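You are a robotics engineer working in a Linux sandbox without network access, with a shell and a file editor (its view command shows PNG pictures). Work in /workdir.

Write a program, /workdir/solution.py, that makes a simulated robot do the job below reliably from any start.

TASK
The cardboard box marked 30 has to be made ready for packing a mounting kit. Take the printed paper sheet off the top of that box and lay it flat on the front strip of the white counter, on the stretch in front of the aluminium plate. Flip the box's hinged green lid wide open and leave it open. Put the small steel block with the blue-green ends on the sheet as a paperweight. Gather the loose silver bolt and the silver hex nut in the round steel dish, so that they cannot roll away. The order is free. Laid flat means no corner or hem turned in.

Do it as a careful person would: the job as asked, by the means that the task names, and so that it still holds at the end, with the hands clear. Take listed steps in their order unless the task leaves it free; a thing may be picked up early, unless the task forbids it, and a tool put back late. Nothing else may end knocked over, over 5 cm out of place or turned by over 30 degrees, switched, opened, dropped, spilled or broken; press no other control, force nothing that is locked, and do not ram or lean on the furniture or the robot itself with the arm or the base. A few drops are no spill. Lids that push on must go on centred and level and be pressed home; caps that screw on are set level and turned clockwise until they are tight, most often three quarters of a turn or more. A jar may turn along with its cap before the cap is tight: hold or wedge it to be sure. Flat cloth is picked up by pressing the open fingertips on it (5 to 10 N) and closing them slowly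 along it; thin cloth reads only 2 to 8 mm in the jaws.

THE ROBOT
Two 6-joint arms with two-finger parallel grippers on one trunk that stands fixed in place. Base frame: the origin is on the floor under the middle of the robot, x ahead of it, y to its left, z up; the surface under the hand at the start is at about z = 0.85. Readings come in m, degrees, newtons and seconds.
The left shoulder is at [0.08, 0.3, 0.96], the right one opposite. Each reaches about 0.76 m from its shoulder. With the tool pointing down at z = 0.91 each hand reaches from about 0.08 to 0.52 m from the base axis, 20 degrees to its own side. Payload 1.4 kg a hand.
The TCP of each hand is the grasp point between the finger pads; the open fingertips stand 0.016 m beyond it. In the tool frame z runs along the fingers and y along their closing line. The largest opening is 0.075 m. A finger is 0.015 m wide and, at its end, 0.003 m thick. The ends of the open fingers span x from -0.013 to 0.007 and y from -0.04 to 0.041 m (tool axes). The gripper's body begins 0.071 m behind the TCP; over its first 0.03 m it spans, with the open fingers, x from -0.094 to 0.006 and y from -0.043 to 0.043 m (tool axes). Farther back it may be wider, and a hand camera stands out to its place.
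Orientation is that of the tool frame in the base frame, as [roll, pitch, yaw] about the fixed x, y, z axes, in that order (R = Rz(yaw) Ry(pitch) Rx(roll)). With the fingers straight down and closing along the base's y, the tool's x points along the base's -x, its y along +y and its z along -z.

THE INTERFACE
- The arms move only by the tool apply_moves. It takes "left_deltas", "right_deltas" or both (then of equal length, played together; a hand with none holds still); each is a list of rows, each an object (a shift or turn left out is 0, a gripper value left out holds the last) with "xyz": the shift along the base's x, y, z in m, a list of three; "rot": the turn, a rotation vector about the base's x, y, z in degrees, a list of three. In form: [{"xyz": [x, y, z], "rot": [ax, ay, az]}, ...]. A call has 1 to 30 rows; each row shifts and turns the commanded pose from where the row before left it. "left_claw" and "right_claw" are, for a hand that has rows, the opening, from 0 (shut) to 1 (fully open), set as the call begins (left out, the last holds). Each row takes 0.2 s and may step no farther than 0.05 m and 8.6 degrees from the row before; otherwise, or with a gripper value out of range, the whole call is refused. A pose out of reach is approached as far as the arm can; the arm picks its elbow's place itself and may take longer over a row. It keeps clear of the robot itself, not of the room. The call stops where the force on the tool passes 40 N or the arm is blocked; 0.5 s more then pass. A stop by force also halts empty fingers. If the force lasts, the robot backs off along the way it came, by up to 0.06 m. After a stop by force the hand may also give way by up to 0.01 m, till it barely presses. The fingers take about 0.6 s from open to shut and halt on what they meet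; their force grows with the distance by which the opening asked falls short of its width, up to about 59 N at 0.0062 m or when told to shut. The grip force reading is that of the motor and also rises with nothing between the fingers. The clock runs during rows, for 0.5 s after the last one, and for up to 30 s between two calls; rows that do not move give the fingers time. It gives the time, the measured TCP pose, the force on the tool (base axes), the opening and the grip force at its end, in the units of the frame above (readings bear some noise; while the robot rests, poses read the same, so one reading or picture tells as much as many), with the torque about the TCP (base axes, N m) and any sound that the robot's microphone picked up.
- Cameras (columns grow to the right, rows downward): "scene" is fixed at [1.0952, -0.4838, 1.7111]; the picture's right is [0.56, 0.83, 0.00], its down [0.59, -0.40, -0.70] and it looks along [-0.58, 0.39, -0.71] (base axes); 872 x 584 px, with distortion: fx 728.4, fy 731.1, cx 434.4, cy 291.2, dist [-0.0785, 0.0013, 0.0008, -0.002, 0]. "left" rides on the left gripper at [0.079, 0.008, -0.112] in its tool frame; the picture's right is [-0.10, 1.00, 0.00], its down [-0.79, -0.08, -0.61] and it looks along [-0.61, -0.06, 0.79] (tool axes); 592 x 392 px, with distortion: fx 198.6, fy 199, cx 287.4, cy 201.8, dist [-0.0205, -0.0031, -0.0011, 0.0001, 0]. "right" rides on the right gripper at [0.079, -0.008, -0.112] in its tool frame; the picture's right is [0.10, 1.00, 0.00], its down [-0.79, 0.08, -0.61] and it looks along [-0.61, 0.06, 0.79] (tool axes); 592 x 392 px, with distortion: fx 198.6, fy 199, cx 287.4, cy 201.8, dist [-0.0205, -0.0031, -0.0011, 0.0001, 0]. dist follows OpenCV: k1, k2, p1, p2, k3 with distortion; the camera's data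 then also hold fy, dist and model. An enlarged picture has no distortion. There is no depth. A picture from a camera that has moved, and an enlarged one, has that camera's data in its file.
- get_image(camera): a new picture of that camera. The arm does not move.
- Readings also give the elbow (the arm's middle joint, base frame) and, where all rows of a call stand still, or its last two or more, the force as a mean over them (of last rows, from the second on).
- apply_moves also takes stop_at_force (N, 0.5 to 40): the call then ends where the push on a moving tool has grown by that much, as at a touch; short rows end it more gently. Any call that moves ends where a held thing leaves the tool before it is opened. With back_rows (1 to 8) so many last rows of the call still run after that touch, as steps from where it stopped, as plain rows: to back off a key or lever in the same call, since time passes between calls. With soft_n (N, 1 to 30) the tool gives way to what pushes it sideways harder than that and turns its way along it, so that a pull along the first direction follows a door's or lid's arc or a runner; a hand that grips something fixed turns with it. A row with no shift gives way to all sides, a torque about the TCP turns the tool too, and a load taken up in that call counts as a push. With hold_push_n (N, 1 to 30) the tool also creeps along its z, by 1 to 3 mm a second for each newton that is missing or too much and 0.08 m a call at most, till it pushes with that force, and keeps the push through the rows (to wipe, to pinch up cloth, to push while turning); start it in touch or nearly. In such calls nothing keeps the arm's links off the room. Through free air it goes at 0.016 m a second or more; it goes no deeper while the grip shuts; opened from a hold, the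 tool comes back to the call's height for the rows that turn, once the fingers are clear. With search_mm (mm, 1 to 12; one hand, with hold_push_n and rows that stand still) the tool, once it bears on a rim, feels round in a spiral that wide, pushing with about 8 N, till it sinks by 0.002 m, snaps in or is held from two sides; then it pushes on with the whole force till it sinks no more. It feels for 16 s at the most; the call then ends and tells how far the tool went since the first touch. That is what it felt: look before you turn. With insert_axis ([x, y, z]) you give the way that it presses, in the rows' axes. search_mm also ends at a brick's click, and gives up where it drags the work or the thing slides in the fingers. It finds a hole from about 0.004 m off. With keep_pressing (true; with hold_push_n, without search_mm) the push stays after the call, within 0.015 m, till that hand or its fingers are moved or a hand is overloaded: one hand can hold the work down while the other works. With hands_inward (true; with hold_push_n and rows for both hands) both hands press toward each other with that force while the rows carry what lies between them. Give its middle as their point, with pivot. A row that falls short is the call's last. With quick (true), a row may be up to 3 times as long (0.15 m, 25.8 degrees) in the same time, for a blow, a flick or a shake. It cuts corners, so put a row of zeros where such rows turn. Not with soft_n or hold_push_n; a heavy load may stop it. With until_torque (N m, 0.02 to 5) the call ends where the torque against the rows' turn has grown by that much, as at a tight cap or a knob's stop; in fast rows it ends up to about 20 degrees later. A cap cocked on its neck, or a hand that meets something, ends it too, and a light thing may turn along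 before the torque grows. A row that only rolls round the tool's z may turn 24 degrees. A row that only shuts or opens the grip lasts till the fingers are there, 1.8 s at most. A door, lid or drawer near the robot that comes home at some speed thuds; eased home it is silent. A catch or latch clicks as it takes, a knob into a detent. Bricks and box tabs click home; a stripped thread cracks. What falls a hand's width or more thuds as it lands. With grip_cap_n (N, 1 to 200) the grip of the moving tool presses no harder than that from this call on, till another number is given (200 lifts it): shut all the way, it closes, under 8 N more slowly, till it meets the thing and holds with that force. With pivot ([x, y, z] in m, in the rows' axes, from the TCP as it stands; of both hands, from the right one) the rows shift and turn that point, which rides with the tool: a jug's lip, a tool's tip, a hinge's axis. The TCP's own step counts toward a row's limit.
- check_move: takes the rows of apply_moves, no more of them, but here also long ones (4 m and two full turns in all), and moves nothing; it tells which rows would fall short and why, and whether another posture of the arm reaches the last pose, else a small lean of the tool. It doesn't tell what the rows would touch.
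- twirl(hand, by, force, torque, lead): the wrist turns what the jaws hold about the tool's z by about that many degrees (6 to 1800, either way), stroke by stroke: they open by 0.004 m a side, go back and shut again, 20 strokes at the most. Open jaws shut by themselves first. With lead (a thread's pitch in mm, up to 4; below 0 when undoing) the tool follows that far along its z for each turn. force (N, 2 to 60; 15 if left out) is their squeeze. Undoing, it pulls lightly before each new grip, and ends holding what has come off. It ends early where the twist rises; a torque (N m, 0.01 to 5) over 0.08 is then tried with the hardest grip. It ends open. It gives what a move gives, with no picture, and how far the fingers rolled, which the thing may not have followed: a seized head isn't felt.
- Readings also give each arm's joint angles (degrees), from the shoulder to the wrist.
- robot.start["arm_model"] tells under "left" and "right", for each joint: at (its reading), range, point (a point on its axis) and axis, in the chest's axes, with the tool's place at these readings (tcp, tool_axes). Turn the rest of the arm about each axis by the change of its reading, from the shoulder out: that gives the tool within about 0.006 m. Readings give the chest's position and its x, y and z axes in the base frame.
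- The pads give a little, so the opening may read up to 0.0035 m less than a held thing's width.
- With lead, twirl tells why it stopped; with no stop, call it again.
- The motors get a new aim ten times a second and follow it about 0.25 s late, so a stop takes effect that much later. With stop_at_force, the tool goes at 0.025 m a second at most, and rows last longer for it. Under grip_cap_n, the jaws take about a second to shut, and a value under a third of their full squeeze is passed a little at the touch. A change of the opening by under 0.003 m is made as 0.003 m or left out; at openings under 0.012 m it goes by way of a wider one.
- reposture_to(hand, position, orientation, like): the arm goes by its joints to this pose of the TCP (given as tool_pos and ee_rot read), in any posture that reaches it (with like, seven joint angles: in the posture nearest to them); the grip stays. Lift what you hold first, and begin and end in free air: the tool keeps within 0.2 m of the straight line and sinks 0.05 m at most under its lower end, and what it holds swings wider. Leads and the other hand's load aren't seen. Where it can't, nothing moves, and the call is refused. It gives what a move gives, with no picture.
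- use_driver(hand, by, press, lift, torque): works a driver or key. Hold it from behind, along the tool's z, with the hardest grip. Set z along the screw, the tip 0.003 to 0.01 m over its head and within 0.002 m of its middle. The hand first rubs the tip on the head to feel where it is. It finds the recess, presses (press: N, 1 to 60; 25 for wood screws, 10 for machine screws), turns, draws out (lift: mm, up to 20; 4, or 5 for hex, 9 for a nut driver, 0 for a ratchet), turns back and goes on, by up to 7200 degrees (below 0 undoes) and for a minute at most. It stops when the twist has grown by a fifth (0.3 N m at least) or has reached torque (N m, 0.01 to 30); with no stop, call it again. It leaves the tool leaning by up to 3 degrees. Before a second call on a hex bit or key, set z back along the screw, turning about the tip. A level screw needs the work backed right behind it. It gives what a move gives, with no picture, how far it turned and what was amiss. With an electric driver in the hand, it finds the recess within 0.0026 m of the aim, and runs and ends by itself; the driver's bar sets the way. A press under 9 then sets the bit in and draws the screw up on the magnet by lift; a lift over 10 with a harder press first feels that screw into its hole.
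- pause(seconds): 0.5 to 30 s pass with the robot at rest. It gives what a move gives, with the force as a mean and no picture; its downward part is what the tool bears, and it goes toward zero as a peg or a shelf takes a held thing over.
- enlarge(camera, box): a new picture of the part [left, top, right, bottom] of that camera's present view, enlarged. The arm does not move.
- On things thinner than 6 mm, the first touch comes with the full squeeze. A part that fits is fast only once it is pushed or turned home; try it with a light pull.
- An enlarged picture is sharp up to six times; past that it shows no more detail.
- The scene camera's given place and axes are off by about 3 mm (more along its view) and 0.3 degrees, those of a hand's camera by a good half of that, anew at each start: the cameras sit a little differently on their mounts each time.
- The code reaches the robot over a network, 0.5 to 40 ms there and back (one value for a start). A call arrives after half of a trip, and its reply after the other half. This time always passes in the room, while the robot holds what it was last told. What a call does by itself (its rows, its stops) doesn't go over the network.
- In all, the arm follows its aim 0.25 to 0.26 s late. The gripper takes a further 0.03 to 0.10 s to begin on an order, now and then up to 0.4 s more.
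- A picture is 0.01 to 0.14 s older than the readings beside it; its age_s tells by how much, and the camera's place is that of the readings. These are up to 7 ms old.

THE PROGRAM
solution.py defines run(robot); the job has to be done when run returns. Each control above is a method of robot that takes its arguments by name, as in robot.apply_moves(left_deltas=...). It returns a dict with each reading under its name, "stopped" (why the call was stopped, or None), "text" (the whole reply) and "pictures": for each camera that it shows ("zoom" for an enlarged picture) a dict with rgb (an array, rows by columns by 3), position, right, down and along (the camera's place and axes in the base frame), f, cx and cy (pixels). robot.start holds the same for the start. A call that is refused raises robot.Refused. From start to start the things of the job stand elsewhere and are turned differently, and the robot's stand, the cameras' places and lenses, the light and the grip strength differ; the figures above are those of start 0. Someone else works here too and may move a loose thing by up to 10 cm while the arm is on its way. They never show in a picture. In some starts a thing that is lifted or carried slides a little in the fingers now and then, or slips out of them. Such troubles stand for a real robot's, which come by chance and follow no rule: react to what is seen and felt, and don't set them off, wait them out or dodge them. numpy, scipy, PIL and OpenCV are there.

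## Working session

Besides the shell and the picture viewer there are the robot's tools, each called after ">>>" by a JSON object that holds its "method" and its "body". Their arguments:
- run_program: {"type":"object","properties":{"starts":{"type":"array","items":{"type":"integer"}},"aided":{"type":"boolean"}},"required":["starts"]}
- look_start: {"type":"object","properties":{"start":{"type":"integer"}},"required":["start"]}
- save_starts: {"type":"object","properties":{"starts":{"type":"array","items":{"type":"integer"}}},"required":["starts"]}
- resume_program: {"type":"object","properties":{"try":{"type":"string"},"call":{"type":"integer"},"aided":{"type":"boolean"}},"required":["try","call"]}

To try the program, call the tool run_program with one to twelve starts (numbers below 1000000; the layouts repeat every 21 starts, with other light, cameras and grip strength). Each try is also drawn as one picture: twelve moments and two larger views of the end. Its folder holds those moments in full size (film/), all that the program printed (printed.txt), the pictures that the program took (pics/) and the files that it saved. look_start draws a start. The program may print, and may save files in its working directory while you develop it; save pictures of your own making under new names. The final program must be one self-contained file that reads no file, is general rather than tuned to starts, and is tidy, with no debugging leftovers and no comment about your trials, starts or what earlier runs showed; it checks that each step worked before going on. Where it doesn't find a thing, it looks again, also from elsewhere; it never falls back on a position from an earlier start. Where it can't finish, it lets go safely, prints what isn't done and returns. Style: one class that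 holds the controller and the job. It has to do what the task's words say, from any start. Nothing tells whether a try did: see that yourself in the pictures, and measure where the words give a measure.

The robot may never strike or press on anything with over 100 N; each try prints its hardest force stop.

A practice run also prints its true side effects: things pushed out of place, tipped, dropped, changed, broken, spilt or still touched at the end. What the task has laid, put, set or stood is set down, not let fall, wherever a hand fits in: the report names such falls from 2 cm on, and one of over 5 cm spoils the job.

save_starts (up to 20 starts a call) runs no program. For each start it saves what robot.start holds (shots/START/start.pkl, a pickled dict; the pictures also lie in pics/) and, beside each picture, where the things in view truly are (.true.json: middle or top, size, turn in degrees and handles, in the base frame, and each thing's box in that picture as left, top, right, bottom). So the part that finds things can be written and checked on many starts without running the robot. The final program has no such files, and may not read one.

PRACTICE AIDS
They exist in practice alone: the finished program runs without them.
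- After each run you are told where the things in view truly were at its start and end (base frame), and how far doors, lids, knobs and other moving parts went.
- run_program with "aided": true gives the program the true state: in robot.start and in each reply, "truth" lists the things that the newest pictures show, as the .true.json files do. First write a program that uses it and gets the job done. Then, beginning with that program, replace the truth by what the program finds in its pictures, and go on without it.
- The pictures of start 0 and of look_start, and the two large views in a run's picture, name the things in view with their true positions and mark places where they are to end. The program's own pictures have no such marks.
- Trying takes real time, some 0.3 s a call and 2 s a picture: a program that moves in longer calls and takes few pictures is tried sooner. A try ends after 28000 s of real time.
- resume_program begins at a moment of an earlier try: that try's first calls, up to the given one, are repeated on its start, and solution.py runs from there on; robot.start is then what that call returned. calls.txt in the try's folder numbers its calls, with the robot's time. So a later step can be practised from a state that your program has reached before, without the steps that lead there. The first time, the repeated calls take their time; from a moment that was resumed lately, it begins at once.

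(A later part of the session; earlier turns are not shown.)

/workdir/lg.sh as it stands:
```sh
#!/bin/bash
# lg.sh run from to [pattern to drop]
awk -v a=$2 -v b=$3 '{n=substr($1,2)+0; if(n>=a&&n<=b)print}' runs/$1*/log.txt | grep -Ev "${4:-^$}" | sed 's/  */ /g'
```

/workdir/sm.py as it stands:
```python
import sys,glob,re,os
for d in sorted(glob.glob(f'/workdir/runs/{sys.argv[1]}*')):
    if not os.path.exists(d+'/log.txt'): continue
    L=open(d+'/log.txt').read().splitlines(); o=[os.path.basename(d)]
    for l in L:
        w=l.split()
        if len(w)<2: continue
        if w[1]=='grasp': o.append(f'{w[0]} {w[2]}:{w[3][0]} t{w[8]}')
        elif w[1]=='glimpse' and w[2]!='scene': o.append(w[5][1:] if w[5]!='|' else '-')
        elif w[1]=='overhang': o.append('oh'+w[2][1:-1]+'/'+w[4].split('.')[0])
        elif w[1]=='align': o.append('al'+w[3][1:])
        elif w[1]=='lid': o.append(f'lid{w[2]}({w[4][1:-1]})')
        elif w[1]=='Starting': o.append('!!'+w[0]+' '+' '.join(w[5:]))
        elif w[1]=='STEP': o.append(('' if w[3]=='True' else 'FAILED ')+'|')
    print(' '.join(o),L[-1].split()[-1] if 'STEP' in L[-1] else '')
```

>>> {"method": "run_program", "body": {"starts": [117,119,120,121,103,116,115,113], "aided": true}}

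```text
start 117: the program ran to its end; ended at 296 s after 243 calls; force stops 0; side effects: none; picture: runs/046_start117/film.png
truly, at the start (base frame, m): printed paper sheet middle [0.695, 0.095, 0.918], its own corners [[0.641, 0.178, 0.918], [0.642, 0.013, 0.92], [0.749, 0.013, 0.918], [0.748, 0.178, 0.919]], 100% lying open; counter front strip top [0.455, 0.12, 0.85], turned -90.0 degrees; white cardboard box lid middle [0.691, 0.095, 0.916], turned to -0.0 degrees (shut 0.0, open 165.0); small sample block middle [0.572, 0.362, 0.859], turned 79.0 degrees; bolt middle [0.442, -0.114, 0.859], turned -129.0 degrees; parts dish top [0.419, -0.28, 0.864], turned -35.0 degrees; nut middle [0.507, 0.06, 0.854], turned -102.0 degrees; steel parts dish middle [0.419, -0.28, 0.871], turned -35.0 degrees; dark laptop down key middle [0.72, 0.306, 0.868], slid to -0.0 (shut 0.0, open 0.002); dark laptop up key middle [0.72, 0.324, 0.868], slid to -0.0 (shut 0.0, open 0.002); dark laptop right key middle [0.721, 0.288, 0.868], slid to -0.0 (shut 0.0, open 0.002); dark laptop left key middle [0.719, 0.342, 0.868], slid to -0.0 (shut 0.0, open 0.002); dark laptop ctrl key middle [0.718, 0.36, 0.868], slid to -0.0 (shut 0.0, open 0.002); dark laptop alt key middle [0.718, 0.377, 0.868], slid to -0.0 (shut 0.0, open 0.002); dark laptop shift key middle [0.738, 0.322, 0.868], slid to -0.0 (shut 0.0, open 0.002); dark laptop end key middle [0.74, 0.289, 0.868], slid to -0.0 (shut 0.0, open 0.002)
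truly, at the end (base frame, m): printed paper sheet middle [0.48, 0.064, 0.85], its own corners [[0.425, 0.145, 0.85], [0.428, -0.02, 0.852], [0.535, -0.018, 0.85], [0.532, 0.147, 0.851]], 100% lying open; counter front strip top [0.455, 0.12, 0.85], turned -90.0 degrees; white cardboard box lid middle [0.822, 0.099, 0.935], turned to 165.0 degrees (shut 0.0, open 165.0); small sample block middle [0.484, 0.054, 0.86], turned 40.0 degrees; bolt middle [0.435, -0.279, 0.873], turned -124.0 degrees; parts dish top [0.419, -0.28, 0.864], turned -35.0 degrees; nut middle [0.397, -0.283, 0.868], turned -126.0 degrees; steel parts dish middle [0.419, -0.28, 0.871], turned -35.0 degrees; demo flyer middle [0.435, -0.68, 0.85], its own corners [[0.35, -0.777, 0.85], [0.498, -0.792, 0.85], [0.52, -0.583, 0.85], [0.372, -0.568, 0.85]], 100% lying open; grey laptop network plug middle [0.645, -0.477, 0.862], turned 1.0 degrees
truly, parts that move: white cardboard box lid turns from 0 (shut) to 165 (open) degrees: -0 at the start, -0 to 165 on the way, 165 at the end; dark laptop down key slides from 0 (shut) to 2 (open) mm: -0 at the start, -0 to -0 on the way, -0 at the end; dark laptop up key slides from 0 (shut) to 2 (open) mm: -0 at the start, -0 to -0 on the way, -0 at the end; dark laptop right key slides from 0 (shut) to 2 (open) mm: -0 at the start, -0 to -0 on the way, -0 at the end; dark laptop left key slides from 0 (shut) to 2 (open) mm: -0 at the start, -0 to -0 on the way, -0 at the end; dark laptop ctrl key slides from 0 (shut) to 2 (open) mm: -0 at the start, -0 to -0 on the way, -0 at the end; dark laptop alt key slides from 0 (shut) to 2 (open) mm: -0 at the start, -0 to -0 on the way, -0 at the end; dark laptop shift key slides from 0 (shut) to 2 (open) mm: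 -0 at the start, -0 to -0 on the way, -0 at the end
#21 Starting a step afresh: the bolt has been moved.
#243 The job is done.

start 119: the program ran to its end; ended at 283 s after 231 calls; force stops 0; side effects: none; picture: runs/046_start119/film.png
truly, at the start (base frame, m): printed paper sheet middle [0.645, 0.045, 0.918], its own corners [[0.591, 0.128, 0.918], [0.592, -0.037, 0.92], [0.699, -0.037, 0.918], [0.698, 0.128, 0.919]], 100% lying open; counter front strip top [0.405, 0.07, 0.85], turned -90.0 degrees; white cardboard box lid middle [0.641, 0.045, 0.916], turned to -0.0 degrees (shut 0.0, open 165.0); small sample block middle [0.49, 0.172, 0.859], turned 48.0 degrees; bolt middle [0.481, -0.162, 0.859], turned 76.0 degrees; parts dish top [0.467, -0.303, 0.864], turned -165.0 degrees; nut middle [0.449, -0.091, 0.854], turned -60.0 degrees; steel parts dish middle [0.467, -0.303, 0.871], turned -165.0 degrees; dark laptop ctrl key middle [0.668, 0.31, 0.868], slid to -0.0 (shut 0.0, open 0.002); dark laptop alt key middle [0.668, 0.327, 0.868], slid to -0.0 (shut 0.0, open 0.002); dark laptop left key middle [0.669, 0.292, 0.868], slid to -0.0 (shut 0.0, open 0.002); dark laptop up key middle [0.67, 0.274, 0.868], slid to -0.0 (shut 0.0, open 0.002); dark laptop down key middle [0.67, 0.256, 0.868], slid to -0.0 (shut 0.0, open 0.002); dark laptop right key middle [0.671, 0.238, 0.868], slid to -0.0 (shut 0.0, open 0.002); dark laptop space key middle [0.665, 0.388, 0.868], slid to -0.0 (shut 0.0, open 0.002); dark laptop slash key middle [0.687, 0.306, 0.868], slid to -0.0 (shut 0.0, open 0.002)
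truly, at the end (base frame, m): printed paper sheet middle [0.424, 0.014, 0.85], its own corners [[0.368, 0.095, 0.85], [0.372, -0.07, 0.852], [0.479, -0.067, 0.85], [0.475, 0.098, 0.851]], 100% lying open; counter front strip top [0.405, 0.07, 0.85], turned -90.0 degrees; white cardboard box lid middle [0.77, 0.047, 0.935], turned to 165.0 degrees (shut 0.0, open 165.0); small sample block middle [0.423, 0.016, 0.86], turned 28.0 degrees; bolt middle [0.481, -0.311, 0.873], turned 58.0 degrees; parts dish top [0.467, -0.303, 0.864], turned -165.0 degrees; nut middle [0.453, -0.285, 0.868], turned -88.0 degrees; steel parts dish middle [0.467, -0.303, 0.871], turned -165.0 degrees; grey laptop network plug middle [0.595, -0.527, 0.862], turned 1.0 degrees; demo flyer middle [0.385, -0.73, 0.85], its own corners [[0.3, -0.827, 0.85], [0.448, -0.842, 0.85], [0.47, -0.633, 0.85], [0.322, -0.618, 0.85]], 100% lying open; dark laptop space key middle [0.665, 0.388, 0.868], slid to -0.0 (shut 0.0, open 0.002); dark laptop alt key middle [0.668, 0.327, 0.868], slid to -0.0 (shut 0.0, open 0.002); dark laptop ctrl key middle [0.668, 0.31, 0.868], slid to -0.0 (shut 0.0, open 0.002); dark laptop left key middle [0.669, 0.292, 0.868], slid to -0.0 (shut 0.0, open 0.002); suction tool middle [0.67, -0.192, 1.026], turned 87.0 degrees; grey laptop ctrl key middle [0.622, -0.562, 0.873], slid to -0.0 (shut 0.0, open 0.002)
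truly, parts that move: white cardboard box lid turns from 0 (shut) to 165 (open) degrees: -0 at the start, -0 to 165 on the way, 165 at the end; dark laptop ctrl key slides from 0 (shut) to 2 (open) mm: -0 at the start, -0 to -0 on the way, -0 at the end; dark laptop alt key slides from 0 (shut) to 2 (open) mm: -0 at the start, -0 to -0 on the way, -0 at the end; dark laptop left key slides from 0 (shut) to 2 (open) mm: -0 at the start, -0 to -0 on the way, -0 at the end; dark laptop up key slides from 0 (shut) to 2 (open) mm: -0 at the start, -0 to -0 on the way, -0 at the end; dark laptop down key slides from 0 (shut) to 2 (open) mm: -0 at the start, -0 to -0 on the way, -0 at the end; dark laptop right key slides from 0 (shut) to 2 (open) mm: -0 at the start, -0 to -0 on the way, -0 at the end; dark laptop space key slides from 0 (shut) to 2 (open) mm: -0 at the start, -0 to -0 on the way, -0 at the end
#231 The job is done.

start 120: the program ran to its end; ended at 279 s after 221 calls; force stops 0; side effects: none; picture: runs/046_start120/film.png
truly, at the start (base frame, m): printed paper sheet middle [0.645, 0.045, 0.918], its own corners [[0.591, 0.128, 0.918], [0.592, -0.037, 0.92], [0.699, -0.037, 0.918], [0.698, 0.128, 0.919]], 100% lying open; counter front strip top [0.405, 0.07, 0.85], turned -90.0 degrees; white cardboard box lid middle [0.641, 0.045, 0.916], turned to -0.0 degrees (shut 0.0, open 165.0); small sample block middle [0.502, 0.347, 0.859], turned 76.0 degrees; bolt middle [0.421, -0.118, 0.859], turned -152.0 degrees; parts dish top [0.383, -0.31, 0.864], turned -10.0 degrees; nut middle [0.493, 0.009, 0.854], turned 148.0 degrees; steel parts dish middle [0.383, -0.31, 0.871], turned -10.0 degrees; grey laptop network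 plug middle [0.595, -0.527, 0.862], turned 1.0 degrees; suction tool middle [0.67, -0.192, 1.026], turned 87.0 degrees; dark laptop ctrl key middle [0.668, 0.31, 0.868], slid to -0.0 (shut 0.0, open 0.002); dark laptop alt key middle [0.668, 0.327, 0.868], slid to -0.0 (shut 0.0, open 0.002); dark laptop left key middle [0.669, 0.292, 0.868], slid to -0.0 (shut 0.0, open 0.002); dark laptop up key middle [0.67, 0.274, 0.868], slid to -0.0 (shut 0.0, open 0.002); dark laptop down key middle [0.67, 0.256, 0.868], slid to -0.0 (shut 0.0, open 0.002); dark laptop space key middle [0.665, 0.388, 0.868], slid to -0.0 (shut 0.0, open 0.002)
truly, at the end (base frame, m): printed paper sheet middle [0.431, 0.008, 0.85], its own corners [[0.371, 0.086, 0.85], [0.384, -0.079, 0.852], [0.49, -0.071, 0.85], [0.478, 0.094, 0.851]], 100% lying open; counter front strip top [0.405, 0.07, 0.85], turned -90.0 degrees; white cardboard box lid middle [0.77, 0.047, 0.935], turned to 165.0 degrees (shut 0.0, open 165.0); small sample block middle [0.443, -0.006, 0.86], turned 6.0 degrees; bolt middle [0.384, -0.294, 0.873], turned 180.0 degrees; parts dish top [0.383, -0.31, 0.864], turned -10.0 degrees; nut middle [0.387, -0.335, 0.868], turned 107.0 degrees; steel parts dish middle [0.383, -0.31, 0.871], turned -10.0 degrees; grey laptop network plug middle [0.595, -0.527, 0.862], turned 1.0 degrees; demo flyer middle [0.385, -0.73, 0.85], its own corners [[0.3, -0.827, 0.85], [0.448, -0.842, 0.85], [0.47, -0.633, 0.85], [0.322, -0.618, 0.85]], 100% lying open; dark laptop space key middle [0.665, 0.388, 0.868], slid to -0.0 (shut 0.0, open 0.002); suction tool middle [0.67, -0.192, 1.026], turned 87.0 degrees; grey laptop ctrl key middle [0.622, -0.562, 0.873], slid to -0.0 (shut 0.0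, open 0.002); dark laptop alt key middle [0.668, 0.327, 0.868], slid to -0.0 (shut 0.0, open 0.002); dark laptop alt key middle [0.663, 0.448, 0.868], slid to -0.0 (shut 0.0, open 0.002); dark laptop ctrl key middle [0.668, 0.31, 0.868], slid to -0.0 (shut 0.0, open 0.002)
truly, parts that move: white cardboard box lid turns from 0 (shut) to 165 (open) degrees: -0 at the start, -0 to 165 on the way, 165 at the end; dark laptop ctrl key slides from 0 (shut) to 2 (open) mm: -0 at the start, -0 to -0 on the way, -0 at the end; dark laptop alt key slides from 0 (shut) to 2 (open) mm: -0 at the start, -0 to -0 on the way, -0 at the end; dark laptop left key slides from 0 (shut) to 2 (open) mm: -0 at the start, -0 to -0 on the way, -0 at the end; dark laptop up key slides from 0 (shut) to 2 (open) mm: -0 at the start, -0 to -0 on the way, -0 at the end; dark laptop down key slides from 0 (shut) to 2 (open) mm: -0 at the start, -0 to -0 on the way, -0 at the end; dark laptop space key slides from 0 (shut) to 2 (open) mm: -0 at the start, -0 to -0 on the way, -0 at the end; grey laptop ctrl key slides from 0 (shut) to 2 (open) mm: -0 at the start, -0 to -0 on the way, -0 at the end
#221 The job is done.

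start 121: the program ran to its end; ended at 341 s after 269 calls; force stops 0; side effects: none; picture: runs/046_start121/film.png
truly, at the start (base frame, m): printed paper sheet middle [0.695, 0.095, 0.918], its own corners [[0.641, 0.178, 0.918], [0.642, 0.013, 0.92], [0.749, 0.013, 0.918], [0.748, 0.178, 0.919]], 100% lying open; counter front strip top [0.455, 0.12, 0.85], turned -90.0 degrees; white cardboard box lid middle [0.691, 0.095, 0.916], turned to -0.0 degrees (shut 0.0, open 165.0); small sample block middle [0.404, 0.205, 0.859], turned 131.0 degrees; bolt middle [0.572, -0.017, 0.859], turned -56.0 degrees; parts dish top [0.458, -0.279, 0.864], turned 105.0 degrees; nut middle [0.462, 0.057, 0.854], turned 0.0 degrees; steel parts dish middle [0.458, -0.279, 0.871], turned 105.0 degrees; dark laptop up key middle [0.72, 0.324, 0.868], slid to -0.0 (shut 0.0, open 0.002); dark laptop down key middle [0.72, 0.306, 0.868], slid to -0.0 (shut 0.0, open 0.002); dark laptop left key middle [0.719, 0.342, 0.868], slid to -0.0 (shut 0.0, open 0.002); dark laptop right key middle [0.721, 0.288, 0.868], slid to -0.0 (shut 0.0, open 0.002); dark laptop ctrl key middle [0.718, 0.36, 0.868], slid to -0.0 (shut 0.0, open 0.002); dark laptop alt key middle [0.718, 0.377, 0.868], slid to -0.0 (shut 0.0, open 0.002); dark laptop shift key middle [0.738, 0.322, 0.868], slid to -0.0 (shut 0.0, open 0.002); dark laptop end key middle [0.74, 0.289, 0.868], slid to -0.0 (shut 0.0, open 0.002)
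truly, at the end (base frame, m): printed paper sheet middle [0.464, 0.061, 0.85], its own corners [[0.383, 0.117, 0.85], [0.447, -0.035, 0.852], [0.546, 0.006, 0.85], [0.482, 0.158, 0.851]], 100% lying open; counter front strip top [0.455, 0.12, 0.85], turned -90.0 degrees; white cardboard box lid middle [0.825, 0.096, 0.934], turned to 165.0 degrees (shut 0.0, open 165.0); small sample block middle [0.484, 0.044, 0.86], turned 121.0 degrees; bolt middle [0.479, -0.275, 0.873], turned -70.0 degrees; parts dish top [0.458, -0.279, 0.864], turned 106.0 degrees; nut middle [0.451, -0.271, 0.868], turned -27.0 degrees; steel parts dish middle [0.458, -0.279, 0.871], turned 106.0 degrees; demo flyer middle [0.435, -0.68, 0.85], its own corners [[0.35, -0.777, 0.85], [0.498, -0.792, 0.85], [0.52, -0.583, 0.85], [0.372, -0.568, 0.85]], 100% lying open; grey laptop network plug middle [0.645, -0.477, 0.862], turned 1.0 degrees
truly, parts that move: white cardboard box lid turns from 0 (shut) to 165 (open) degrees: -0 at the start, -0 to 165 on the way, 165 at the end; dark laptop up key slides from 0 (shut) to 2 (open) mm: -0 at the start, -0 to -0 on the way, -0 at the end; dark laptop down key slides from 0 (shut) to 2 (open) mm: -0 at the start, -0 to -0 on the way, -0 at the end; dark laptop left key slides from 0 (shut) to 2 (open) mm: -0 at the start, -0 to -0 on the way, -0 at the end; dark laptop right key slides from 0 (shut) to 2 (open) mm: -0 at the start, -0 to -0 on the way, -0 at the end; dark laptop ctrl key slides from 0 (shut) to 2 (open) mm: -0 at the start, -0 to -0 on the way, -0 at the end; dark laptop alt key slides from 0 (shut) to 2 (open) mm: -0 at the start, -0 to -0 on the way, -0 at the end; dark laptop shift key slides from 0 (shut) to 2 (open) mm: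 -0 at the start, -0 to -0 on the way, -0 at the end
#59 Starting a step afresh: the nut is not where it was.
#223 Starting a step afresh: the left hand was stopped (stopped in row 5 (left hand): the held thing left the tool; the commanded pose is now the measured one).
#269 The job is done.

start 103: the program ran to its end; ended at 645 s after 445 calls; force stops 0; side effects: none; picture: runs/046_start103/film.png
truly, at the start (base frame, m): printed paper sheet middle [0.645, 0.045, 0.918], its own corners [[0.591, 0.128, 0.918], [0.592, -0.037, 0.92], [0.699, -0.037, 0.918], [0.698, 0.128, 0.919]], 100% lying open; counter front strip top [0.405, 0.07, 0.85], turned -90.0 degrees; white cardboard box lid middle [0.641, 0.045, 0.916], turned to -0.0 degrees (shut 0.0, open 165.0); small sample block middle [0.419, 0.254, 0.859], turned 62.0 degrees; bolt middle [0.492, -0.275, 0.859], turned -32.0 degrees; parts dish top [0.453, -0.151, 0.864], turned 96.0 degrees; nut middle [0.448, -0.031, 0.854], turned 44.0 degrees; steel parts dish middle [0.453, -0.151, 0.871], turned 96.0 degrees; grey laptop network plug middle [0.595, -0.527, 0.862], turned 1.0 degrees; suction tool middle [0.67, -0.192, 1.026], turned 87.0 degrees; grey laptop ctrl key middle [0.622, -0.562, 0.873], slid to -0.0 (shut 0.0, open 0.002); grey laptop fn key middle [0.622, -0.582, 0.873], slid to -0.0 (shut 0.0, open 0.002); dark laptop ctrl key middle [0.668, 0.31, 0.868], slid to -0.0 (shut 0.0, open 0.002); dark laptop alt key middle [0.668, 0.327, 0.868], slid to -0.0 (shut 0.0, open 0.002); dark laptop left key middle [0.669, 0.292, 0.868], slid to -0.0 (shut 0.0, open 0.002); grey laptop shift key middle [0.64, -0.571, 0.873], slid to -0.0 (shut 0.0, open 0.002)
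truly, at the end (base frame, m): printed paper sheet middle [0.434, 0.018, 0.85], its own corners [[0.38, 0.1, 0.85], [0.381, -0.065, 0.852], [0.488, -0.064, 0.85], [0.487, 0.101, 0.851]], 100% lying open; counter front strip top [0.405, 0.07, 0.85], turned -90.0 degrees; white cardboard box lid middle [0.769, 0.047, 0.935], turned to 165.0 degrees (shut 0.0, open 165.0); small sample block middle [0.431, 0.028, 0.86], turned 1.0 degrees; bolt middle [0.453, -0.131, 0.873], turned -15.0 degrees; parts dish top [0.453, -0.151, 0.864], turned 96.0 degrees; nut middle [0.452, -0.172, 0.868], turned -10.0 degrees; steel parts dish middle [0.453, -0.151, 0.871], turned 96.0 degrees; grey laptop network plug middle [0.595, -0.527, 0.862], turned 1.0 degrees; demo flyer middle [0.385, -0.73, 0.85], its own corners [[0.3, -0.827, 0.85], [0.448, -0.842, 0.85], [0.47, -0.633, 0.85], [0.322, -0.618, 0.85]], 100% lying open; dark laptop space key middle [0.665, 0.388, 0.868], slid to -0.0 (shut 0.0, open 0.002); dark laptop alt key middle [0.668, 0.327, 0.868], slid to -0.0 (shut 0.0, open 0.002); dark laptop ctrl key middle [0.668, 0.31, 0.868], slid to -0.0 (shut 0.0, open 0.002); dark laptop alt key middle [0.663, 0.448, 0.868], slid to -0.0 (shut 0.0, open 0.002); grey laptop ctrl key middle [0.622, -0.562, 0.873], slid to -0.0 (shut 0.0, open 0.002); dark laptop left key middle [0.669, 0.292, 0.868], slid to -0.0 (shut 0.0, open 0.002)
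truly, parts that move: white cardboard box lid turns from 0 (shut) to 165 (open) degrees: -0 at the start, -0 to 165 on the way, 165 at the end; grey laptop ctrl key slides from 0 (shut) to 2 (open) mm: -0 at the start, -0 to -0 on the way, -0 at the end; grey laptop fn key slides from 0 (shut) to 2 (open) mm: -0 at the start, -0 to -0 on the way, -0 at the end; dark laptop ctrl key slides from 0 (shut) to 2 (open) mm: -0 at the start, -0 to -0 on the way, -0 at the end; dark laptop alt key slides from 0 (shut) to 2 (open) mm: -0 at the start, -0 to -0 on the way, -0 at the end; dark laptop left key slides from 0 (shut) to 2 (open) mm: -0 at the start, -0 to -0 on the way, -0 at the end; grey laptop shift key slides from 0 (shut) to 2 (open) mm: -0 at the start, -0 to -0 on the way, -0 at the end; grey laptop caps key slides from 0 (shut) to 2 (open) mm: -0 at the start, -0 to -0 on the way, -0 at the end
#60 Starting a step afresh: the nut is not where it was.
#77 Starting a step afresh: the nut is not where it was.
#445 The job is done.

start 116: the program ran to its end; ended at 286 s after 231 calls; force stops 0; side effects: none; picture: runs/046_start116/film.png
truly, at the start (base frame, m): printed paper sheet middle [0.695, 0.145, 0.918], its own corners [[0.641, 0.228, 0.918], [0.642, 0.063, 0.92], [0.749, 0.063, 0.918], [0.748, 0.228, 0.919]], 100% lying open; counter front strip top [0.455, 0.17, 0.85], turned -90.0 degrees; white cardboard box lid middle [0.691, 0.145, 0.916], turned to -0.0 degrees (shut 0.0, open 165.0); small sample block middle [0.481, 0.452, 0.859], turned 160.0 degrees; bolt middle [0.502, -0.062, 0.859], turned 106.0 degrees; parts dish top [0.445, -0.226, 0.864], turned -109.0 degrees; nut middle [0.431, 0.033, 0.854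], turned -128.0 degrees; steel parts dish middle [0.445, -0.226, 0.871], turned -109.0 degrees; dark laptop right key middle [0.721, 0.338, 0.868], slid to -0.0 (shut 0.0, open 0.002); dark laptop down key middle [0.72, 0.356, 0.868], slid to -0.0 (shut 0.0, open 0.002); dark laptop up key middle [0.72, 0.374, 0.868], slid to -0.0 (shut 0.0, open 0.002); dark laptop left key middle [0.719, 0.392, 0.868], slid to -0.0 (shut 0.0, open 0.002); white cardboard box middle [0.696, 0.145, 0.886], turned -90.0 degrees; dark laptop ctrl key middle [0.718, 0.41, 0.868], slid to -0.0 (shut 0.0, open 0.002); dark laptop alt key middle [0.718, 0.427, 0.868], slid to -0.0 (shut 0.0, open 0.002); dark laptop end key middle [0.74, 0.339, 0.868], slid to -0.0 (shut 0.0, open 0.002)
truly, at the end (base frame, m): printed paper sheet middle [0.475, 0.115, 0.85], its own corners [[0.419, 0.196, 0.85], [0.423, 0.031, 0.852], [0.53, 0.034, 0.85], [0.526, 0.199, 0.851]], 100% lying open; counter front strip top [0.455, 0.17, 0.85], turned -90.0 degrees; white cardboard box lid middle [0.819, 0.145, 0.934], turned to 165.0 degrees (shut 0.0, open 165.0); small sample block middle [0.477, 0.109, 0.86], turned 117.0 degrees; bolt middle [0.463, -0.226, 0.873], turned 90.0 degrees; parts dish top [0.445, -0.226, 0.864], turned -109.0 degrees; nut middle [0.431, -0.227, 0.868], turned -169.0 degrees; steel parts dish middle [0.445, -0.226, 0.871], turned -109.0 degrees; demo flyer middle [0.435, -0.63, 0.85], its own corners [[0.35, -0.727, 0.85], [0.498, -0.742, 0.85], [0.52, -0.533, 0.85], [0.372, -0.518, 0.85]], 100% lying open; grey laptop network plug middle [0.645, -0.427, 0.862], turned 1.0 degrees; grey laptop ctrl key middle [0.672, -0.462, 0.873], slid to -0.0 (shut 0.0, open 0.002);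 grey laptop fn key middle [0.672, -0.482, 0.873], slid to -0.0 (shut 0.0, open 0.002)
truly, parts that move: white cardboard box lid turns from 0 (shut) to 165 (open) degrees: -0 at the start, -0 to 165 on the way, 165 at the end; dark laptop right key slides from 0 (shut) to 2 (open) mm: -0 at the start, -0 to -0 on the way, -0 at the end; dark laptop down key slides from 0 (shut) to 2 (open) mm: -0 at the start, -0 to -0 on the way, -0 at the end; dark laptop up key slides from 0 (shut) to 2 (open) mm: -0 at the start, -0 to -0 on the way, -0 at the end; dark laptop left key slides from 0 (shut) to 2 (open) mm: -0 at the start, -0 to -0 on the way, -0 at the end; dark laptop ctrl key slides from 0 (shut) to 2 (open) mm: -0 at the start, -0 to -0 on the way, -0 at the end; dark laptop alt key slides from 0 (shut) to 2 (open) mm: -0 at the start, -0 to -0 on the way, -0 at the end; dark laptop end key slides from 0 (shut) to 2 (open) mm: -0 at the start, -0 to -0 on the way, -0 at the end
#231 The job is done.

start 115: the program ran to its end; ended at 302 s after 244 calls; force stops 0; side effects: none; picture: runs/046_start115/film.png
truly, at the start (base frame, m): printed paper sheet middle [0.695, 0.145, 0.918], its own corners [[0.641, 0.228, 0.918], [0.642, 0.063, 0.92], [0.749, 0.063, 0.918], [0.748, 0.228, 0.919]], 100% lying open; counter front strip top [0.455, 0.17, 0.85], turned -90.0 degrees; white cardboard box lid middle [0.691, 0.145, 0.916], turned to -0.0 degrees (shut 0.0, open 165.0); small sample block middle [0.531, 0.505, 0.859], turned -89.0 degrees; bolt middle [0.59, -0.051, 0.859], turned -47.0 degrees; parts dish top [0.407, -0.05, 0.864], turned -70.0 degrees; nut middle [0.497, 0.126, 0.854], turned -106.0 degrees; steel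 parts dish middle [0.407, -0.05, 0.871], turned -70.0 degrees; grey laptop network plug middle [0.645, -0.427, 0.862], turned 1.0 degrees; grey laptop ctrl key middle [0.672, -0.462, 0.873], slid to -0.0 (shut 0.0, open 0.002); dark laptop right key middle [0.721, 0.338, 0.868], slid to -0.0 (shut 0.0, open 0.002); dark laptop down key middle [0.72, 0.356, 0.868], slid to -0.0 (shut 0.0, open 0.002); grey laptop fn key middle [0.672, -0.482, 0.873], slid to -0.0 (shut 0.0, open 0.002); dark laptop up key middle [0.72, 0.374, 0.868], slid to -0.0 (shut 0.0, open 0.002); white cardboard box middle [0.696, 0.145, 0.886], turned -90.0 degrees; demo flyer middle [0.435, -0.63, 0.85], its own corners [[0.35, -0.727, 0.85], [0.498, -0.742, 0.85], [0.52, -0.533, 0.85], [0.372, -0.518, 0.85]], 100% lying open
truly, at the end (base frame, m): printed paper sheet middle [0.482, 0.12, 0.85], its own corners [[0.435, 0.207, 0.85], [0.422, 0.042, 0.852], [0.529, 0.034, 0.85], [0.542, 0.198, 0.851]], 100% lying open; counter front strip top [0.455, 0.17, 0.85], turned -90.0 degrees; white cardboard box lid middle [0.823, 0.147, 0.935], turned to 165.0 degrees (shut 0.0, open 165.0); small sample block middle [0.491, 0.116, 0.86], turned -137.0 degrees; bolt middle [0.417, -0.046, 0.873], turned -63.0 degrees; parts dish top [0.407, -0.05, 0.864], turned -70.0 degrees; nut middle [0.391, -0.074, 0.868], turned -134.0 degrees; demo flyer middle [0.435, -0.63, 0.85], its own corners [[0.35, -0.727, 0.85], [0.498, -0.742, 0.85], [0.52, -0.533, 0.85], [0.372, -0.518, 0.85]], 100% lying open; steel parts dish middle [0.407, -0.05, 0.871], turned -70.0 degrees; grey laptop network plug middle [0.645, -0.427, 0.862], turned 1.0 degrees; grey laptop ctrl key middle [0.672, -0.462, 0.873], slid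 to -0.0 (shut 0.0, open 0.002)
truly, parts that move: white cardboard box lid turns from 0 (shut) to 165 (open) degrees: -0 at the start, -0 to 165 on the way, 165 at the end; grey laptop ctrl key slides from 0 (shut) to 2 (open) mm: -0 at the start, -0 to -0 on the way, -0 at the end; dark laptop right key slides from 0 (shut) to 2 (open) mm: -0 at the start, -0 to -0 on the way, -0 at the end; dark laptop down key slides from 0 (shut) to 2 (open) mm: -0 at the start, -0 to -0 on the way, -0 at the end; grey laptop fn key slides from 0 (shut) to 2 (open) mm: -0 at the start, -0 to -0 on the way, -0 at the end; dark laptop up key slides from 0 (shut) to 2 (open) mm: -0 at the start, -0 to -0 on the way, -0 at the end; grey laptop shift key slides from 0 (shut) to 2 (open) mm: -0 at the start, -0 to -0 on the way, -0 at the end; grey laptop menu key slides from 0 (shut) to 2 (open) mm: -0 at the start, -0 to -0 on the way, -0 at the end
#19 Starting a step afresh: the bolt is not where it was.
#244 The job is done.

start 113: the program ran to its end; ended at 323 s after 262 calls; force stops 0; side effects: none; picture: runs/046_start113/film.png
truly, at the start (base frame, m): printed paper sheet middle [0.695, -0.105, 0.918], its own corners [[0.641, -0.022, 0.918], [0.642, -0.187, 0.92], [0.749, -0.187, 0.918], [0.748, -0.022, 0.919]], 100% lying open; counter front strip top [0.455, -0.08, 0.85], turned -90.0 degrees; white cardboard box lid middle [0.691, -0.105, 0.916], turned to -0.0 degrees (shut 0.0, open 165.0); small sample block middle [0.52, 0.132, 0.859], turned -116.0 degrees; bolt middle [0.585, -0.433, 0.859], turned 29.0 degrees; parts dish top [0.42, -0.46, 0.864], turned 45.0 degrees; nut middle [0.494, -0.178, 0.854], turned -44.0 degrees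; steel parts dish middle [0.42, -0.46, 0.871], turned 45.0 degrees; dark laptop menu key middle [0.712, 0.316, 0.868], slid to -0.0 (shut 0.0, open 0.002); dark laptop alt key middle [0.713, 0.298, 0.868], slid to -0.0 (shut 0.0, open 0.002); dark laptop fn key middle [0.712, 0.334, 0.868], slid to -0.0 (shut 0.0, open 0.002); dark laptop ctrl key middle [0.711, 0.354, 0.868], slid to -0.0 (shut 0.0, open 0.002); dark laptop space key middle [0.715, 0.238, 0.868], slid to -0.0 (shut 0.0, open 0.002); dark laptop Z key middle [0.731, 0.317, 0.868], slid to -0.0 (shut 0.0, open 0.002); dark laptop X key middle [0.732, 0.299, 0.868], slid to -0.0 (shut 0.0, open 0.002); dark laptop C key middle [0.732, 0.281, 0.868], slid to -0.0 (shut 0.0, open 0.002)
truly, at the end (base frame, m): printed paper sheet middle [0.476, -0.137, 0.85], its own corners [[0.42, -0.056, 0.85], [0.426, -0.221, 0.852], [0.533, -0.217, 0.85], [0.527, -0.052, 0.851]], 100% lying open; counter front strip top [0.455, -0.08, 0.85], turned -90.0 degrees; white cardboard box lid middle [0.817, -0.104, 0.942], turned to 157.4 degrees (shut 0.0, open 165.0); small sample block middle [0.475, -0.13, 0.86], turned -147.0 degrees; bolt middle [0.417, -0.445, 0.873], turned 21.0 degrees; parts dish top [0.42, -0.46, 0.864], turned 45.0 degrees; nut middle [0.416, -0.476, 0.868], turned -78.0 degrees; steel parts dish middle [0.42, -0.46, 0.871], turned 45.0 degrees
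truly, parts that move: white cardboard box lid turns from 0 (shut) to 165 (open) degrees: -0 at the start, -0 to 157.4 on the way, 157.4 at the end; dark laptop menu key slides from 0 (shut) to 2 (open) mm: -0 at the start, -0 to -0 on the way, -0 at the end; dark laptop alt key slides from 0 (shut) to 2 (open) mm: -0 at the start, -0 to -0 on the way, -0 at the end; dark laptop fn key slides from 0 (shut) to 2 (open) mm: -0 at the start, -0 to -0 on the way, -0 at the end; dark laptop ctrl key slides from 0 (shut) to 2 (open) mm: -0 at the start, -0 to -0 on the way, -0 at the end; dark laptop space key slides from 0 (shut) to 2 (open) mm: -0 at the start, -0 to -0 on the way, -0 at the end; dark laptop Z key slides from 0 (shut) to 2 (open) mm: -0 at the start, -0 to -0 on the way, -0 at the end; dark laptop X key slides from 0 (shut) to 2 (open) mm: -0 at the start, -0 to -0 on the way, -0 at the end
#69 Starting a step afresh: the nut is not where it was.
#262 The job is done.
```

```bash
cd /workdir; python3 sm.py 046; ./lg.sh 046_start103 50 445 ' (touch|travel|withdraw|set_down|straddle|pick|grip|stroke|press|relax|catch_lid|sweep_lid) ' | cut -c1-170 | head -120
```

```text
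046_start103 #18 bolt:r t5 .82 .92 .69 .87 | #57 nut:r t15 .31 !!#60 the nut is not where it was. #74 nut:l t40 #74 nut:l t40 .35 !!#77 the nut is not where it was. .76 .74 #99 nut:r t30 .75 .96 .95 .57 .88 | al.80 .86 oh-1/-1 .87 oh23/-1 .87 oh34/-1 al.60 | al.81 lid0(-0.0) al.78 al.73 lid45(43.8) al.72 lid165(165.0) | #236 block:l t15 .76 .77 .76 .19 .55 .52 .19 .20 .25 .15 .44 .42 .22 .16 .24 .24 .25 #309 block:r t20 .64 .60 .59 .19 .52 .50 .19 .23 .21 .20 .56 .54 | | | .19 .53 .50 .19 .23 .21 .20 .56 .54 | | .19 .53 .50 .19 .23 .20 .16 .56 .54 | 
046_start113 #18 bolt:r t30 .73 .89 .91 .60 .73 | #66 nut:r t5 - !!#69 the nut is not where it was. #78 nut:r t5 .89 .83 .64 .88 | al.79 .85 oh-1/-0 .86 oh22/0 .86 oh35/0 al.57 | al.80 lid0(-0.0) al.72 al.77 lid48(45.1) al.76 lid165(157.4) | #212 block:l t40 .76 .80 .67 .66 | | | | | | 
046_start115 #16 bolt:r t31 .43 !!#19 the bolt is not where it was. #28 bolt:l t35 .89 .54 .61 .71 | #71 nut:l t20 .84 .96 .60 .89 | al.80 .86 oh-1/-1 .87 oh21/-1 .87 oh35/-1 al.60 | al.81 lid0(0.0) al.79 al.75 lid48(43.9) al.75 lid165(165.0) | #202 block:l t25 .79 .69 | | | | | | 
046_start116 #16 bolt:r t10 .84 .89 .66 .83 | #56 nut:r t20 .77 .96 .96 .54 .98 | al.80 .86 oh-1/-0 .87 oh23/0 .87 oh36/0 al.60 | al.81 lid0(-0.0) al.80 al.75 lid48(44.5) al.75 lid165(165.0) | #193 block:l t10 .78 .77 | | | | | | 
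046_start117 #16 bolt:r t5 .88 .72 !!#21 the bolt has been moved. #26 bolt:r t5 .84 .76 .51 .74 | #64 nut:r t30 .97 .68 .96 .52 .90 | al.80 .86 oh-1/-0 .86 oh18/0 .87 oh37/-0 al.63 | al.80 lid0(-0.0) al.78 al.71 lid45(42.5) al.70 lid165(165.0) | #202 block:l t25 .77 .72 | | | | | | 
046_start119 #16 bolt:r t5 .80 .81 .57 .89 | #55 nut:r t5 .93 .96 .98 .59 .84 | al.81 .86 oh-1/-0 .86 oh16/0 .87 oh34/1 al.60 | al.81 lid0(-0.0) al.79 al.76 lid45(43.1) al.76 lid165(165.0) | #192 block:l t10 .80 .81 | | | | | | 
046_start120 #16 bolt:r t0 .90 .88 .69 .89 | #54 nut:r t25 .93 .94 .67 .90 | al.78 .87 oh-0/-0 .88 oh23/-0 .89 oh33/0 al.56 | al.79 lid0(-0.0) al.76 al.74 lid48(45.3) al.74 lid165(165.0) | #183 block:l t15 .79 .78 | | | | | | 
046_start121 #16 bolt:r t20 .86 .89 .94 .55 .60 | #56 nut:r t25 .49 !!#59 the nut is not where it was. #67 nut:r t40 .79 .73 .57 .60 .58 .57 | al.79 .87 oh0/0 .88 oh24/0 .88 oh36/0 al.62 | al.79 lid0(-0.0) al.77 al.69 lid45(42.1) al.69 lid165(165.0) | #205 block:l t15 .80 .77 .71 !!#223 the left hand was stopped (stopped in row 5 (left hand): the held thing left the tool; the commanded pose is now the measured one). #229 block:l t20 .79 .78 .74 | | | | | | 
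#51 glimpse scene dish 0.11 0.71 [461 -157 892] 0 | true ('[453 -151 871]', 96.0)
#51 STEP bolt True t=56 real=141
#52 glimpse scene dish 0.11 0.71 [461 -157 892] 0 | true ('[453 -151 871]', 96.0)
#53 glimpse scene nut 0.19 0.81 [455 -37 850] 0; 0.39 [405 235 850] 0; 0.37 [483 -23 850] 0 | true ('[448 -31 854]', 44.0)
#54 glimpse scene nut 0.19 0.74 [455 -38 850] 0; 0.52 [545 -143 850] 0; 0.50 [653 -131 850] 0 | true ('[448 -31 854]', 44.0)
#55 glimpse scene nut 0.19 0.33 [662 575 850] 0; 0.33 [405 234 850] 0; 0.31 [587 213 850] 0 | true ('[448 -31 854]', 44.0)
#56 glimpse scene nut 0.015 0.95 [456 -38 850] 0 | true ('[448 -31 854]', 44.0)
#57 glimpse scene nut 0.015 0.93 [456 -38 850] 0 | true ('[448 -31 854]', 44.0)
#57 grasp nut right [454 -40 867] tilt 15 lean 0 yaw -120 cost 33
#60 glimpse right nut 0.04 0.31 [439 -58 850] 0; 0.29 [470 -54 850] 0 | true ('[530 -23 854]', 38.0)
#60 Starting a step afresh: the nut is not where it was.
#64 glimpse scene dish 0.11 0.71 [461 -157 892] 0 | true ('[453 -151 871]', 96.0)
#65 glimpse scene nut 0.19 0.40 [483 -22 850] 0; 0.37 [405 235 850] 0; 0.34 [599 -56 850] 0 | true ('[536 -22 854]', 38.0)
#66 glimpse scene nut 0.19 0.46 [653 -131 850] 0; 0.41 [546 -144 850] 0; 0.36 [573 -144 850] 0 | true ('[536 -22 854]', 38.0)
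#67 glimpse scene nut 0.19 0.33 [405 234 850] 0; 0.30 [587 213 850] 0; 0.27 [668 585 850] 0 | true ('[536 -22 854]', 38.0)
#68 glimpse scene nut 0.015 0.51 [547 -144 850] 0 | true ('[536 -22 854]', 38.0)
#69 glimpse scene nut 0.015 0.33 [486 -22 850] 0 | true ('[536 -22 854]', 38.0)
#70 glimpse scene nut 0.015 0.36 [405 237 850] 0 | true ('[536 -22 854]', 38.0)
#71 glimpse scene nut 0.19 0.40 [614 -558 850] 0; 0.35 [597 -519 850] 0; 0.35 [605 -495 850] 0 | true ('[536 -22 854]', 38.0)
#72 glimpse scene nut 0.19 0.56 [515 723 850] 0; 0.40 [576 870 850] 0; 0.37 [627 766 850] 0 | true ('[536 -22 854]', 38.0)
#73 glimpse scene nut 0.015 0.61 [516 722 850] 0 | true ('[536 -22 854]', 38.0)
#74 glimpse scene nut 0.015 0.42 [551 845 850] 0 | true ('[536 -22 854]', 38.0)
#74 grasp nut left [510 716 865] tilt 40 lean 0 yaw -135 cost 102
#74 grasp nut left [510 716 865] tilt 40 lean 0 yaw -135 cost 75
#77 glimpse left nut 0.04 0.35 [512 738 850] 0 | true ('[536 -22 854]', 38.0)
#77 Starting a step afresh: the nut is not where it was.
#82 glimpse scene dish 0.11 0.71 [461 -157 892] 0 | true ('[453 -151 871]', 96.0)
#83 glimpse scene nut 0.19 0.42 [483 -22 850] 0; 0.40 [593 208 850] 0; 0.40 [405 235 850] 0 | true ('[536 -22 854]', 38.0)
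#84 glimpse scene nut 0.19 0.50 [653 -131 850] 0; 0.45 [545 -144 850] 0; 0.38 [483 -21 850] 0 | true ('[536 -22 854]', 38.0)
#85 glimpse scene nut 0.19 0.32 [585 213 850] 0; 0.30 [659 572 850] 0; 0.29 [290 465 850] 0 | true ('[536 -22 854]', 38.0)
#86 glimpse scene nut 0.015 0.49 [547 -144 850] 0 | true ('[536 -22 854]', 38.0)
#87 glimpse scene nut 0.015 0.35 [486 -22 850] 0 | true ('[536 -22 854]', 38.0)
#88 glimpse scene nut 0.015 0.36 [405 237 850] 0 | true ('[536 -22 854]', 38.0)
#89 glimpse scene nut 0.19 0.43 [614 -558 850] 0; 0.32 [605 -496 850] 0; 0.30 [597 -529 850] 0 | true ('[536 -22 854]', 38.0)
#90 glimpse scene nut 0.19 0.59 [515 724 850] 0; 0.35 [632 792 850] 0; 0.34 [552 846 850] 0 | true ('[536 -22 854]', 38.0)
#91 glimpse scene nut 0.015 0.61 [516 721 850] 0 | true ('[536 -22 854]', 38.0)
#92 glimpse scene nut 0.015 0.42 [550 846 850] 0 | true ('[536 -22 854]', 38.0)
#93 glimpse scene nut 0.015 | true ('[536 -22 854]', 38.0)
#95 glimpse right nut 0.13 0.76 [537 -14 850] 0; 0.54 [483 -133 850] 0; 0.44 [458 -125 850] 0 | true ('[536 -22 854]', 38.0)
#96 glimpse right nut 0.015 0.74 [538 -13 850] 0 | true ('[536 -22 854]', 38.0)
#99 grasp nut right [533 -16 866] tilt 30 lean 0 yaw -150 cost 58
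#102 glimpse right nut 0.04 0.75 [543 -17 850] 0 | true ('[536 -22 854]', 38.0)
#109 glimpse right nut 0.03 0.96 [537 -25 850] 0 | true ('[536 -22 854]', 38.0)
#115 glimpse right nut 0.03 0.95 [537 -25 850] 0 | true ('[536 -22 854]', 38.0)
#120 glimpse right dish 0.13 0.57 [452 -149 892] 0 | true ('[453 -151 871]', 96.0)
#134 glimpse right nut 0.04 0.88 [448 -169 864] 0; 0.64 [474 -132 864] 0; 0.22 [495 -171 864] 0 | true ('[452 -172 868]', -10.0)
#138 glimpse scene dish 0.11 0.70 [461 -157 892] 0 | true ('[453 -151 871]', 96.0)
#138 STEP nut True t=146 real=368
#139 glimpse scene sheet 0.11 0.74 [649 40 918] 0; 0.35 [605 101 851] -1 | true ('[645 45 918]', None)
#140 glimpse scene block 0.19 0.50 [423 247 850] 60; 0.24 [513 -41 850] 24 | true ('[419 254 859]', 62.0)
#141 glimpse scene block 0.19 0.27 [639 -81 850] 88; 0.24 [512 -38 850] 12 | true ('[419 254 859]', 62.0)
#142 glimpse scene block 0.19 0.49 [425 243 850] 60 | true ('[419 254 859]', 62.0)
#143 glimpse scene block 0.015 0.64 [428 243 850] 64 | true ('[419 254 859]', 62.0)
#144 glimpse scene block 0.015 0.64 [429 242 850] 60 | true ('[419 254 859]', 62.0)
#146 align left 0.80 dz [6] [-2.5 -0.8 0. ] box [654 41] -1.2 | true ('[646 45]', 0.0) -0.0
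#147 glimpse left sheet 0.04 0.86 [653 43 918] -1; 0.16 [656 50 851] -178 | true ('[645 45 918]', None)
#147 overhang [-1] yaw -1.2 ('[645 45 918]', 1.0) [646 45 886]
#167 slide_sheet l aim [538 42 979] at 535.3 43.6 982.8 rot [ 0.5 -0.5 -0.2] op 67.9 F [-5 3 -2]
#168 glimpse left sheet 0.04 0.87 [629 49 918] -1; 0.22 [690 26 851] -0 | true ('[622 49 918]', None)
#168 overhang [23] yaw -1.5 ('[622 49 918]', 1.0) [645 45 886]
#184 slide_sheet l aim [538 42 979] at 536.0 45.0 978.8 rot [ 0.3 -0.4 0.3] op 67.9 F [-5 5 -2]
#185 glimpse left sheet 0.04 0.87 [618 50 918] -1; 0.20 [615 64 851] -100 | true ('[612 51 918]', None)
#185 overhang [34] yaw -1.3 ('[612 51 918]', 1.0) [645 46 886]
#186 grip_sheet l aim [519 55 925] at 517.6 55.0 926.5 rot [-0.1 0.1 0.3] op 67.9 F [1 0 2]
#188 align left 0.60 dz [5] [-2.7 -2.3 -0. ] box [657 41] 0.6 | true ('[645 46]', 0.0) -0.0
#189 grip_sheet l aim [534 51 920] at 529.2 48.6 921.3 rot [ 0.2 -0.3 -0.2] op 40.2 F [-2 2 -1]
#190 grip_sheet l aim [548 52 920] at 544.5 52.9 921.6 rot [-0.1 -0.3 0.6] op 40.2 F [-4 3 1]
#191 grip_sheet l aim [562 50 920] at 557.2 50.1 923.3 rot [-0.1 -0.3 0.6] op 40.2 F [-4 2 1]
#192 grip_sheet l aim [577 51 922] at 572.4 51.0 923.8 rot [-0. -0.3 0.5] op 40.2 F [-6 4 2]
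#194 lay_sheet l aim [463 50 911] at 463.1 49.0 906.3 rot [ 0.4 -0. 0.2] op 1.6 F [ 4 -2 -2]
#195 lay_sheet l aim [406 21 895] at 401.7 22.7 885.7 rot [ 0.9 0.5 -0.2] op 1.6 F [ 2 1 -2]
#196 lay_sheet l aim [401 20 895] at 398.0 20.5 886.9 rot [ 0.7 0.3 -0.1] op 1.6 F [ 1 0 -3]
#197 lay_sheet l aim [393 20 887] at 391.0 19.6 884.2 rot [ 0.6 0.2 -0.1] op 1.6 F [ 1 -2 0]
#198 lay_sheet l aim [398 20 897] at 393.0 20.5 887.1 rot [1.3 0.8 0.3] op 22.2 F [ 0 0 -3]
#199 lay_sheet l aim [353 20 897] at 352.2 17.2 891.1 rot [ 0.2 0.5 -0.3] op 22.2 F [ 2 -4 -1]
#203 glimpse scene sheet 0.11 0.66 [439 12 851] 4; 0.29 [474 29 918] -175 | true ('[430 20 850]', None)
#203 STEP lay_sheet True t=222 real=622
#204 glimpse scene box 0.11 0.71 [650 40 917] 0; 0.18 [732 98 917] 91 | true ('[645 46 886]', -90.0)
#206 see_lid l aim [539 42 972] at 534.5 38.7 978.2 rot [-0.8 0.2 0.3] op 0.0 F [0 0 1]
#207 align left 0.81 dz [7] [-2.8 -0.8 0. ] box [656 44] -0.2 | true ('[645 46]', 0.0) -0.0
#208 lid 0 true (-0.0, '[701 46 918]')
#210 align left 0.78 dz [7] [-2.6 -0.4 0. ] box [657 41] 0.1 | true ('[645 46]', 0.0) -0.0
#218 see_lid l aim [546 44 972] at 543.4 43.6 977.6 rot [ 0.1 -0.8 0.8] op 0.0 F [-5 4 -1]
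#219 align left 0.73 dz [7] [-2.6 -0.1 0. ] box [665 40] 1.0 | true ('[657 43]', 2.0) 43.8
#220 lid 45 true (43.8, '[712 45 918]')
#229 see_lid l aim [554 41 972] at 552.2 38.2 965.0 rot [0.3 0.6 0.1] op 0.0 F [ 0 1 -1]
#230 align left 0.72 dz [7] [-2.4 -0. 0. ] box [664 41] 0.7 | true ('[657 43]', 2.0) 165.0
#231 lid 165 true (165.0, '[712 45 918]')
#234 STEP open_lid True t=278 real=740
#235 glimpse scene sheet 0.11 0.65 [439 12 851] 4; 0.28 [474 29 918] -175 | true ('[430 20 850]', None)
#236 glimpse scene block 0.03 0.65 [428 243 850] 64 | true ('[419 254 859]', 62.0)
#236 grasp block left [427 240 867] tilt 15 lean 0 yaw -116 cost 23
#239 glimpse left block 0.04 0.76 [418 256 850] 56 | true ('[419 254 859]', 62.0)
#241 glimpse left block 0.04 0.77 [419 256 850] 56 | true ('[419 254 859]', 62.0)
#248 glimpse left block 0.03 0.76 [420 254 850] 56 | true ('[419 254 859]', 62.0)
#270 glimpse scene sheet 0.11 0.45 [439 13 851] 4; 0.17 [337 -95 918] -179 | true ('[430 20 850]', None)
#271 glimpse scene sheet 0.19 0.45 [438 13 851] 4; 0.14 [662 179 918] -88 | true ('[430 20 850]', None)
#272 glimpse scene sheet 0.015 0.48 [439 13 851] 4; 0.10 [455 16 918] -147 | true ('[430 20 850]', None)
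#273 glimpse scene sheet 0.19 0.15 [682 -82 851] 85; 0.14 [723 -129 918] 84 | true ('[430 20 850]', None)
#274 glimpse scene sheet 0.19 0.19 [700 173 851] 97; 0.14 [662 179 918] -88 | true ('[430 20 850]', None)
#275 glimpse scene sheet 0.19 0.24 [686 -511 918] 95; 0.22 [569 -674 851] 79 | true ('[430 20 850]', None)
#276 glimpse scene sheet 0.015 0.23 [697 -521 851] 101; 0.22 [686 -511 918] 95 | true ('[430 20 850]', None)
#277 glimpse scene sheet 0.015 0.22 [570 -670 851] 85; 0.16 [564 -655 918] 72 | true ('[430 20 850]', None)
#278 glimpse scene sheet 0.19 0.17 [680 552 851] -3; 0.16 [733 452 918] 8 | true ('[430 20 850]', None)
#280 glimpse left sheet 0.06 0.19 [691 80 851] 90; 0.15 [632 58 918] -6 | true ('[430 20 850]', None)
#285 glimpse right sheet 0.13 0.55 [426 24 851] 4; 0.17 [568 88 918] 132 | true ('[430 20 850]', None)
#286 glimpse right sheet 0.015 0.52 [426 24 851] 4; 0.09 [425 34 918] 139 | true ('[430 20 850]', None)
#288 glimpse right sheet 0.13 0.19 [452 -399 918] -164; 0.15 [498 -141 851] -99 | true ('[430 20 850]', None)
#290 glimpse right sheet 0.13 0.20 [619 -455 918] 169; 0.20 [556 -550 851] -180 | true ('[430 20 850]', None)
#291 glimpse right sheet 0.015 0.25 [613 -444 851] -76; 0.16 [614 -452 918] 166 | true ('[430 20 850]', None)
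#292 glimpse right sheet 0.015 0.15 [547 -543 918] 90; 0.14 [570 -553 851] 70 | true ('[430 20 850]', None)
#297 glimpse left sheet 0.13 0.44 [427 24 851] 2; 0.21 [471 225 918] -1 | true ('[430 20 850]', None)
#298 glimpse left sheet 0.015 0.42 [427 25 851] 2; 0.11 [427 48 918] -149 | true ('[430 20 850]', None)
#300 glimpse left sheet 0.13 0.22 [545 342 918] 179; 0.16 [521 241 851] -0 | true ('[430 20 850]', None)
#301 glimpse left sheet 0.015 0.16 [541 330 918] -178; 0.15 [523 325 851] -1 | true ('[430 20 850]', None)
#303 glimpse left sheet 0.13 0.24 [452 416 918] -0; 0.21 [588 465 851] 180 | true ('[430 20 850]', None)
#304 glimpse left sheet 0.015 0.24 [453 415 918] -0; 0.12 [449 432 851] -91 | true ('[430 20 850]', None)
#305 glimpse left sheet 0.015 0.25 [569 479 851] -2; 0.12 [580 469 918] -8 | true ('[430 20 850]', None)
#309 glimpse scene block 0.03 0.48 [454 -7 855] 4 | true ('[441 6 860]', 3.0)
#309 grasp block right [450 -7 872] tilt 20 lean 0 yaw -176 cost 22
```

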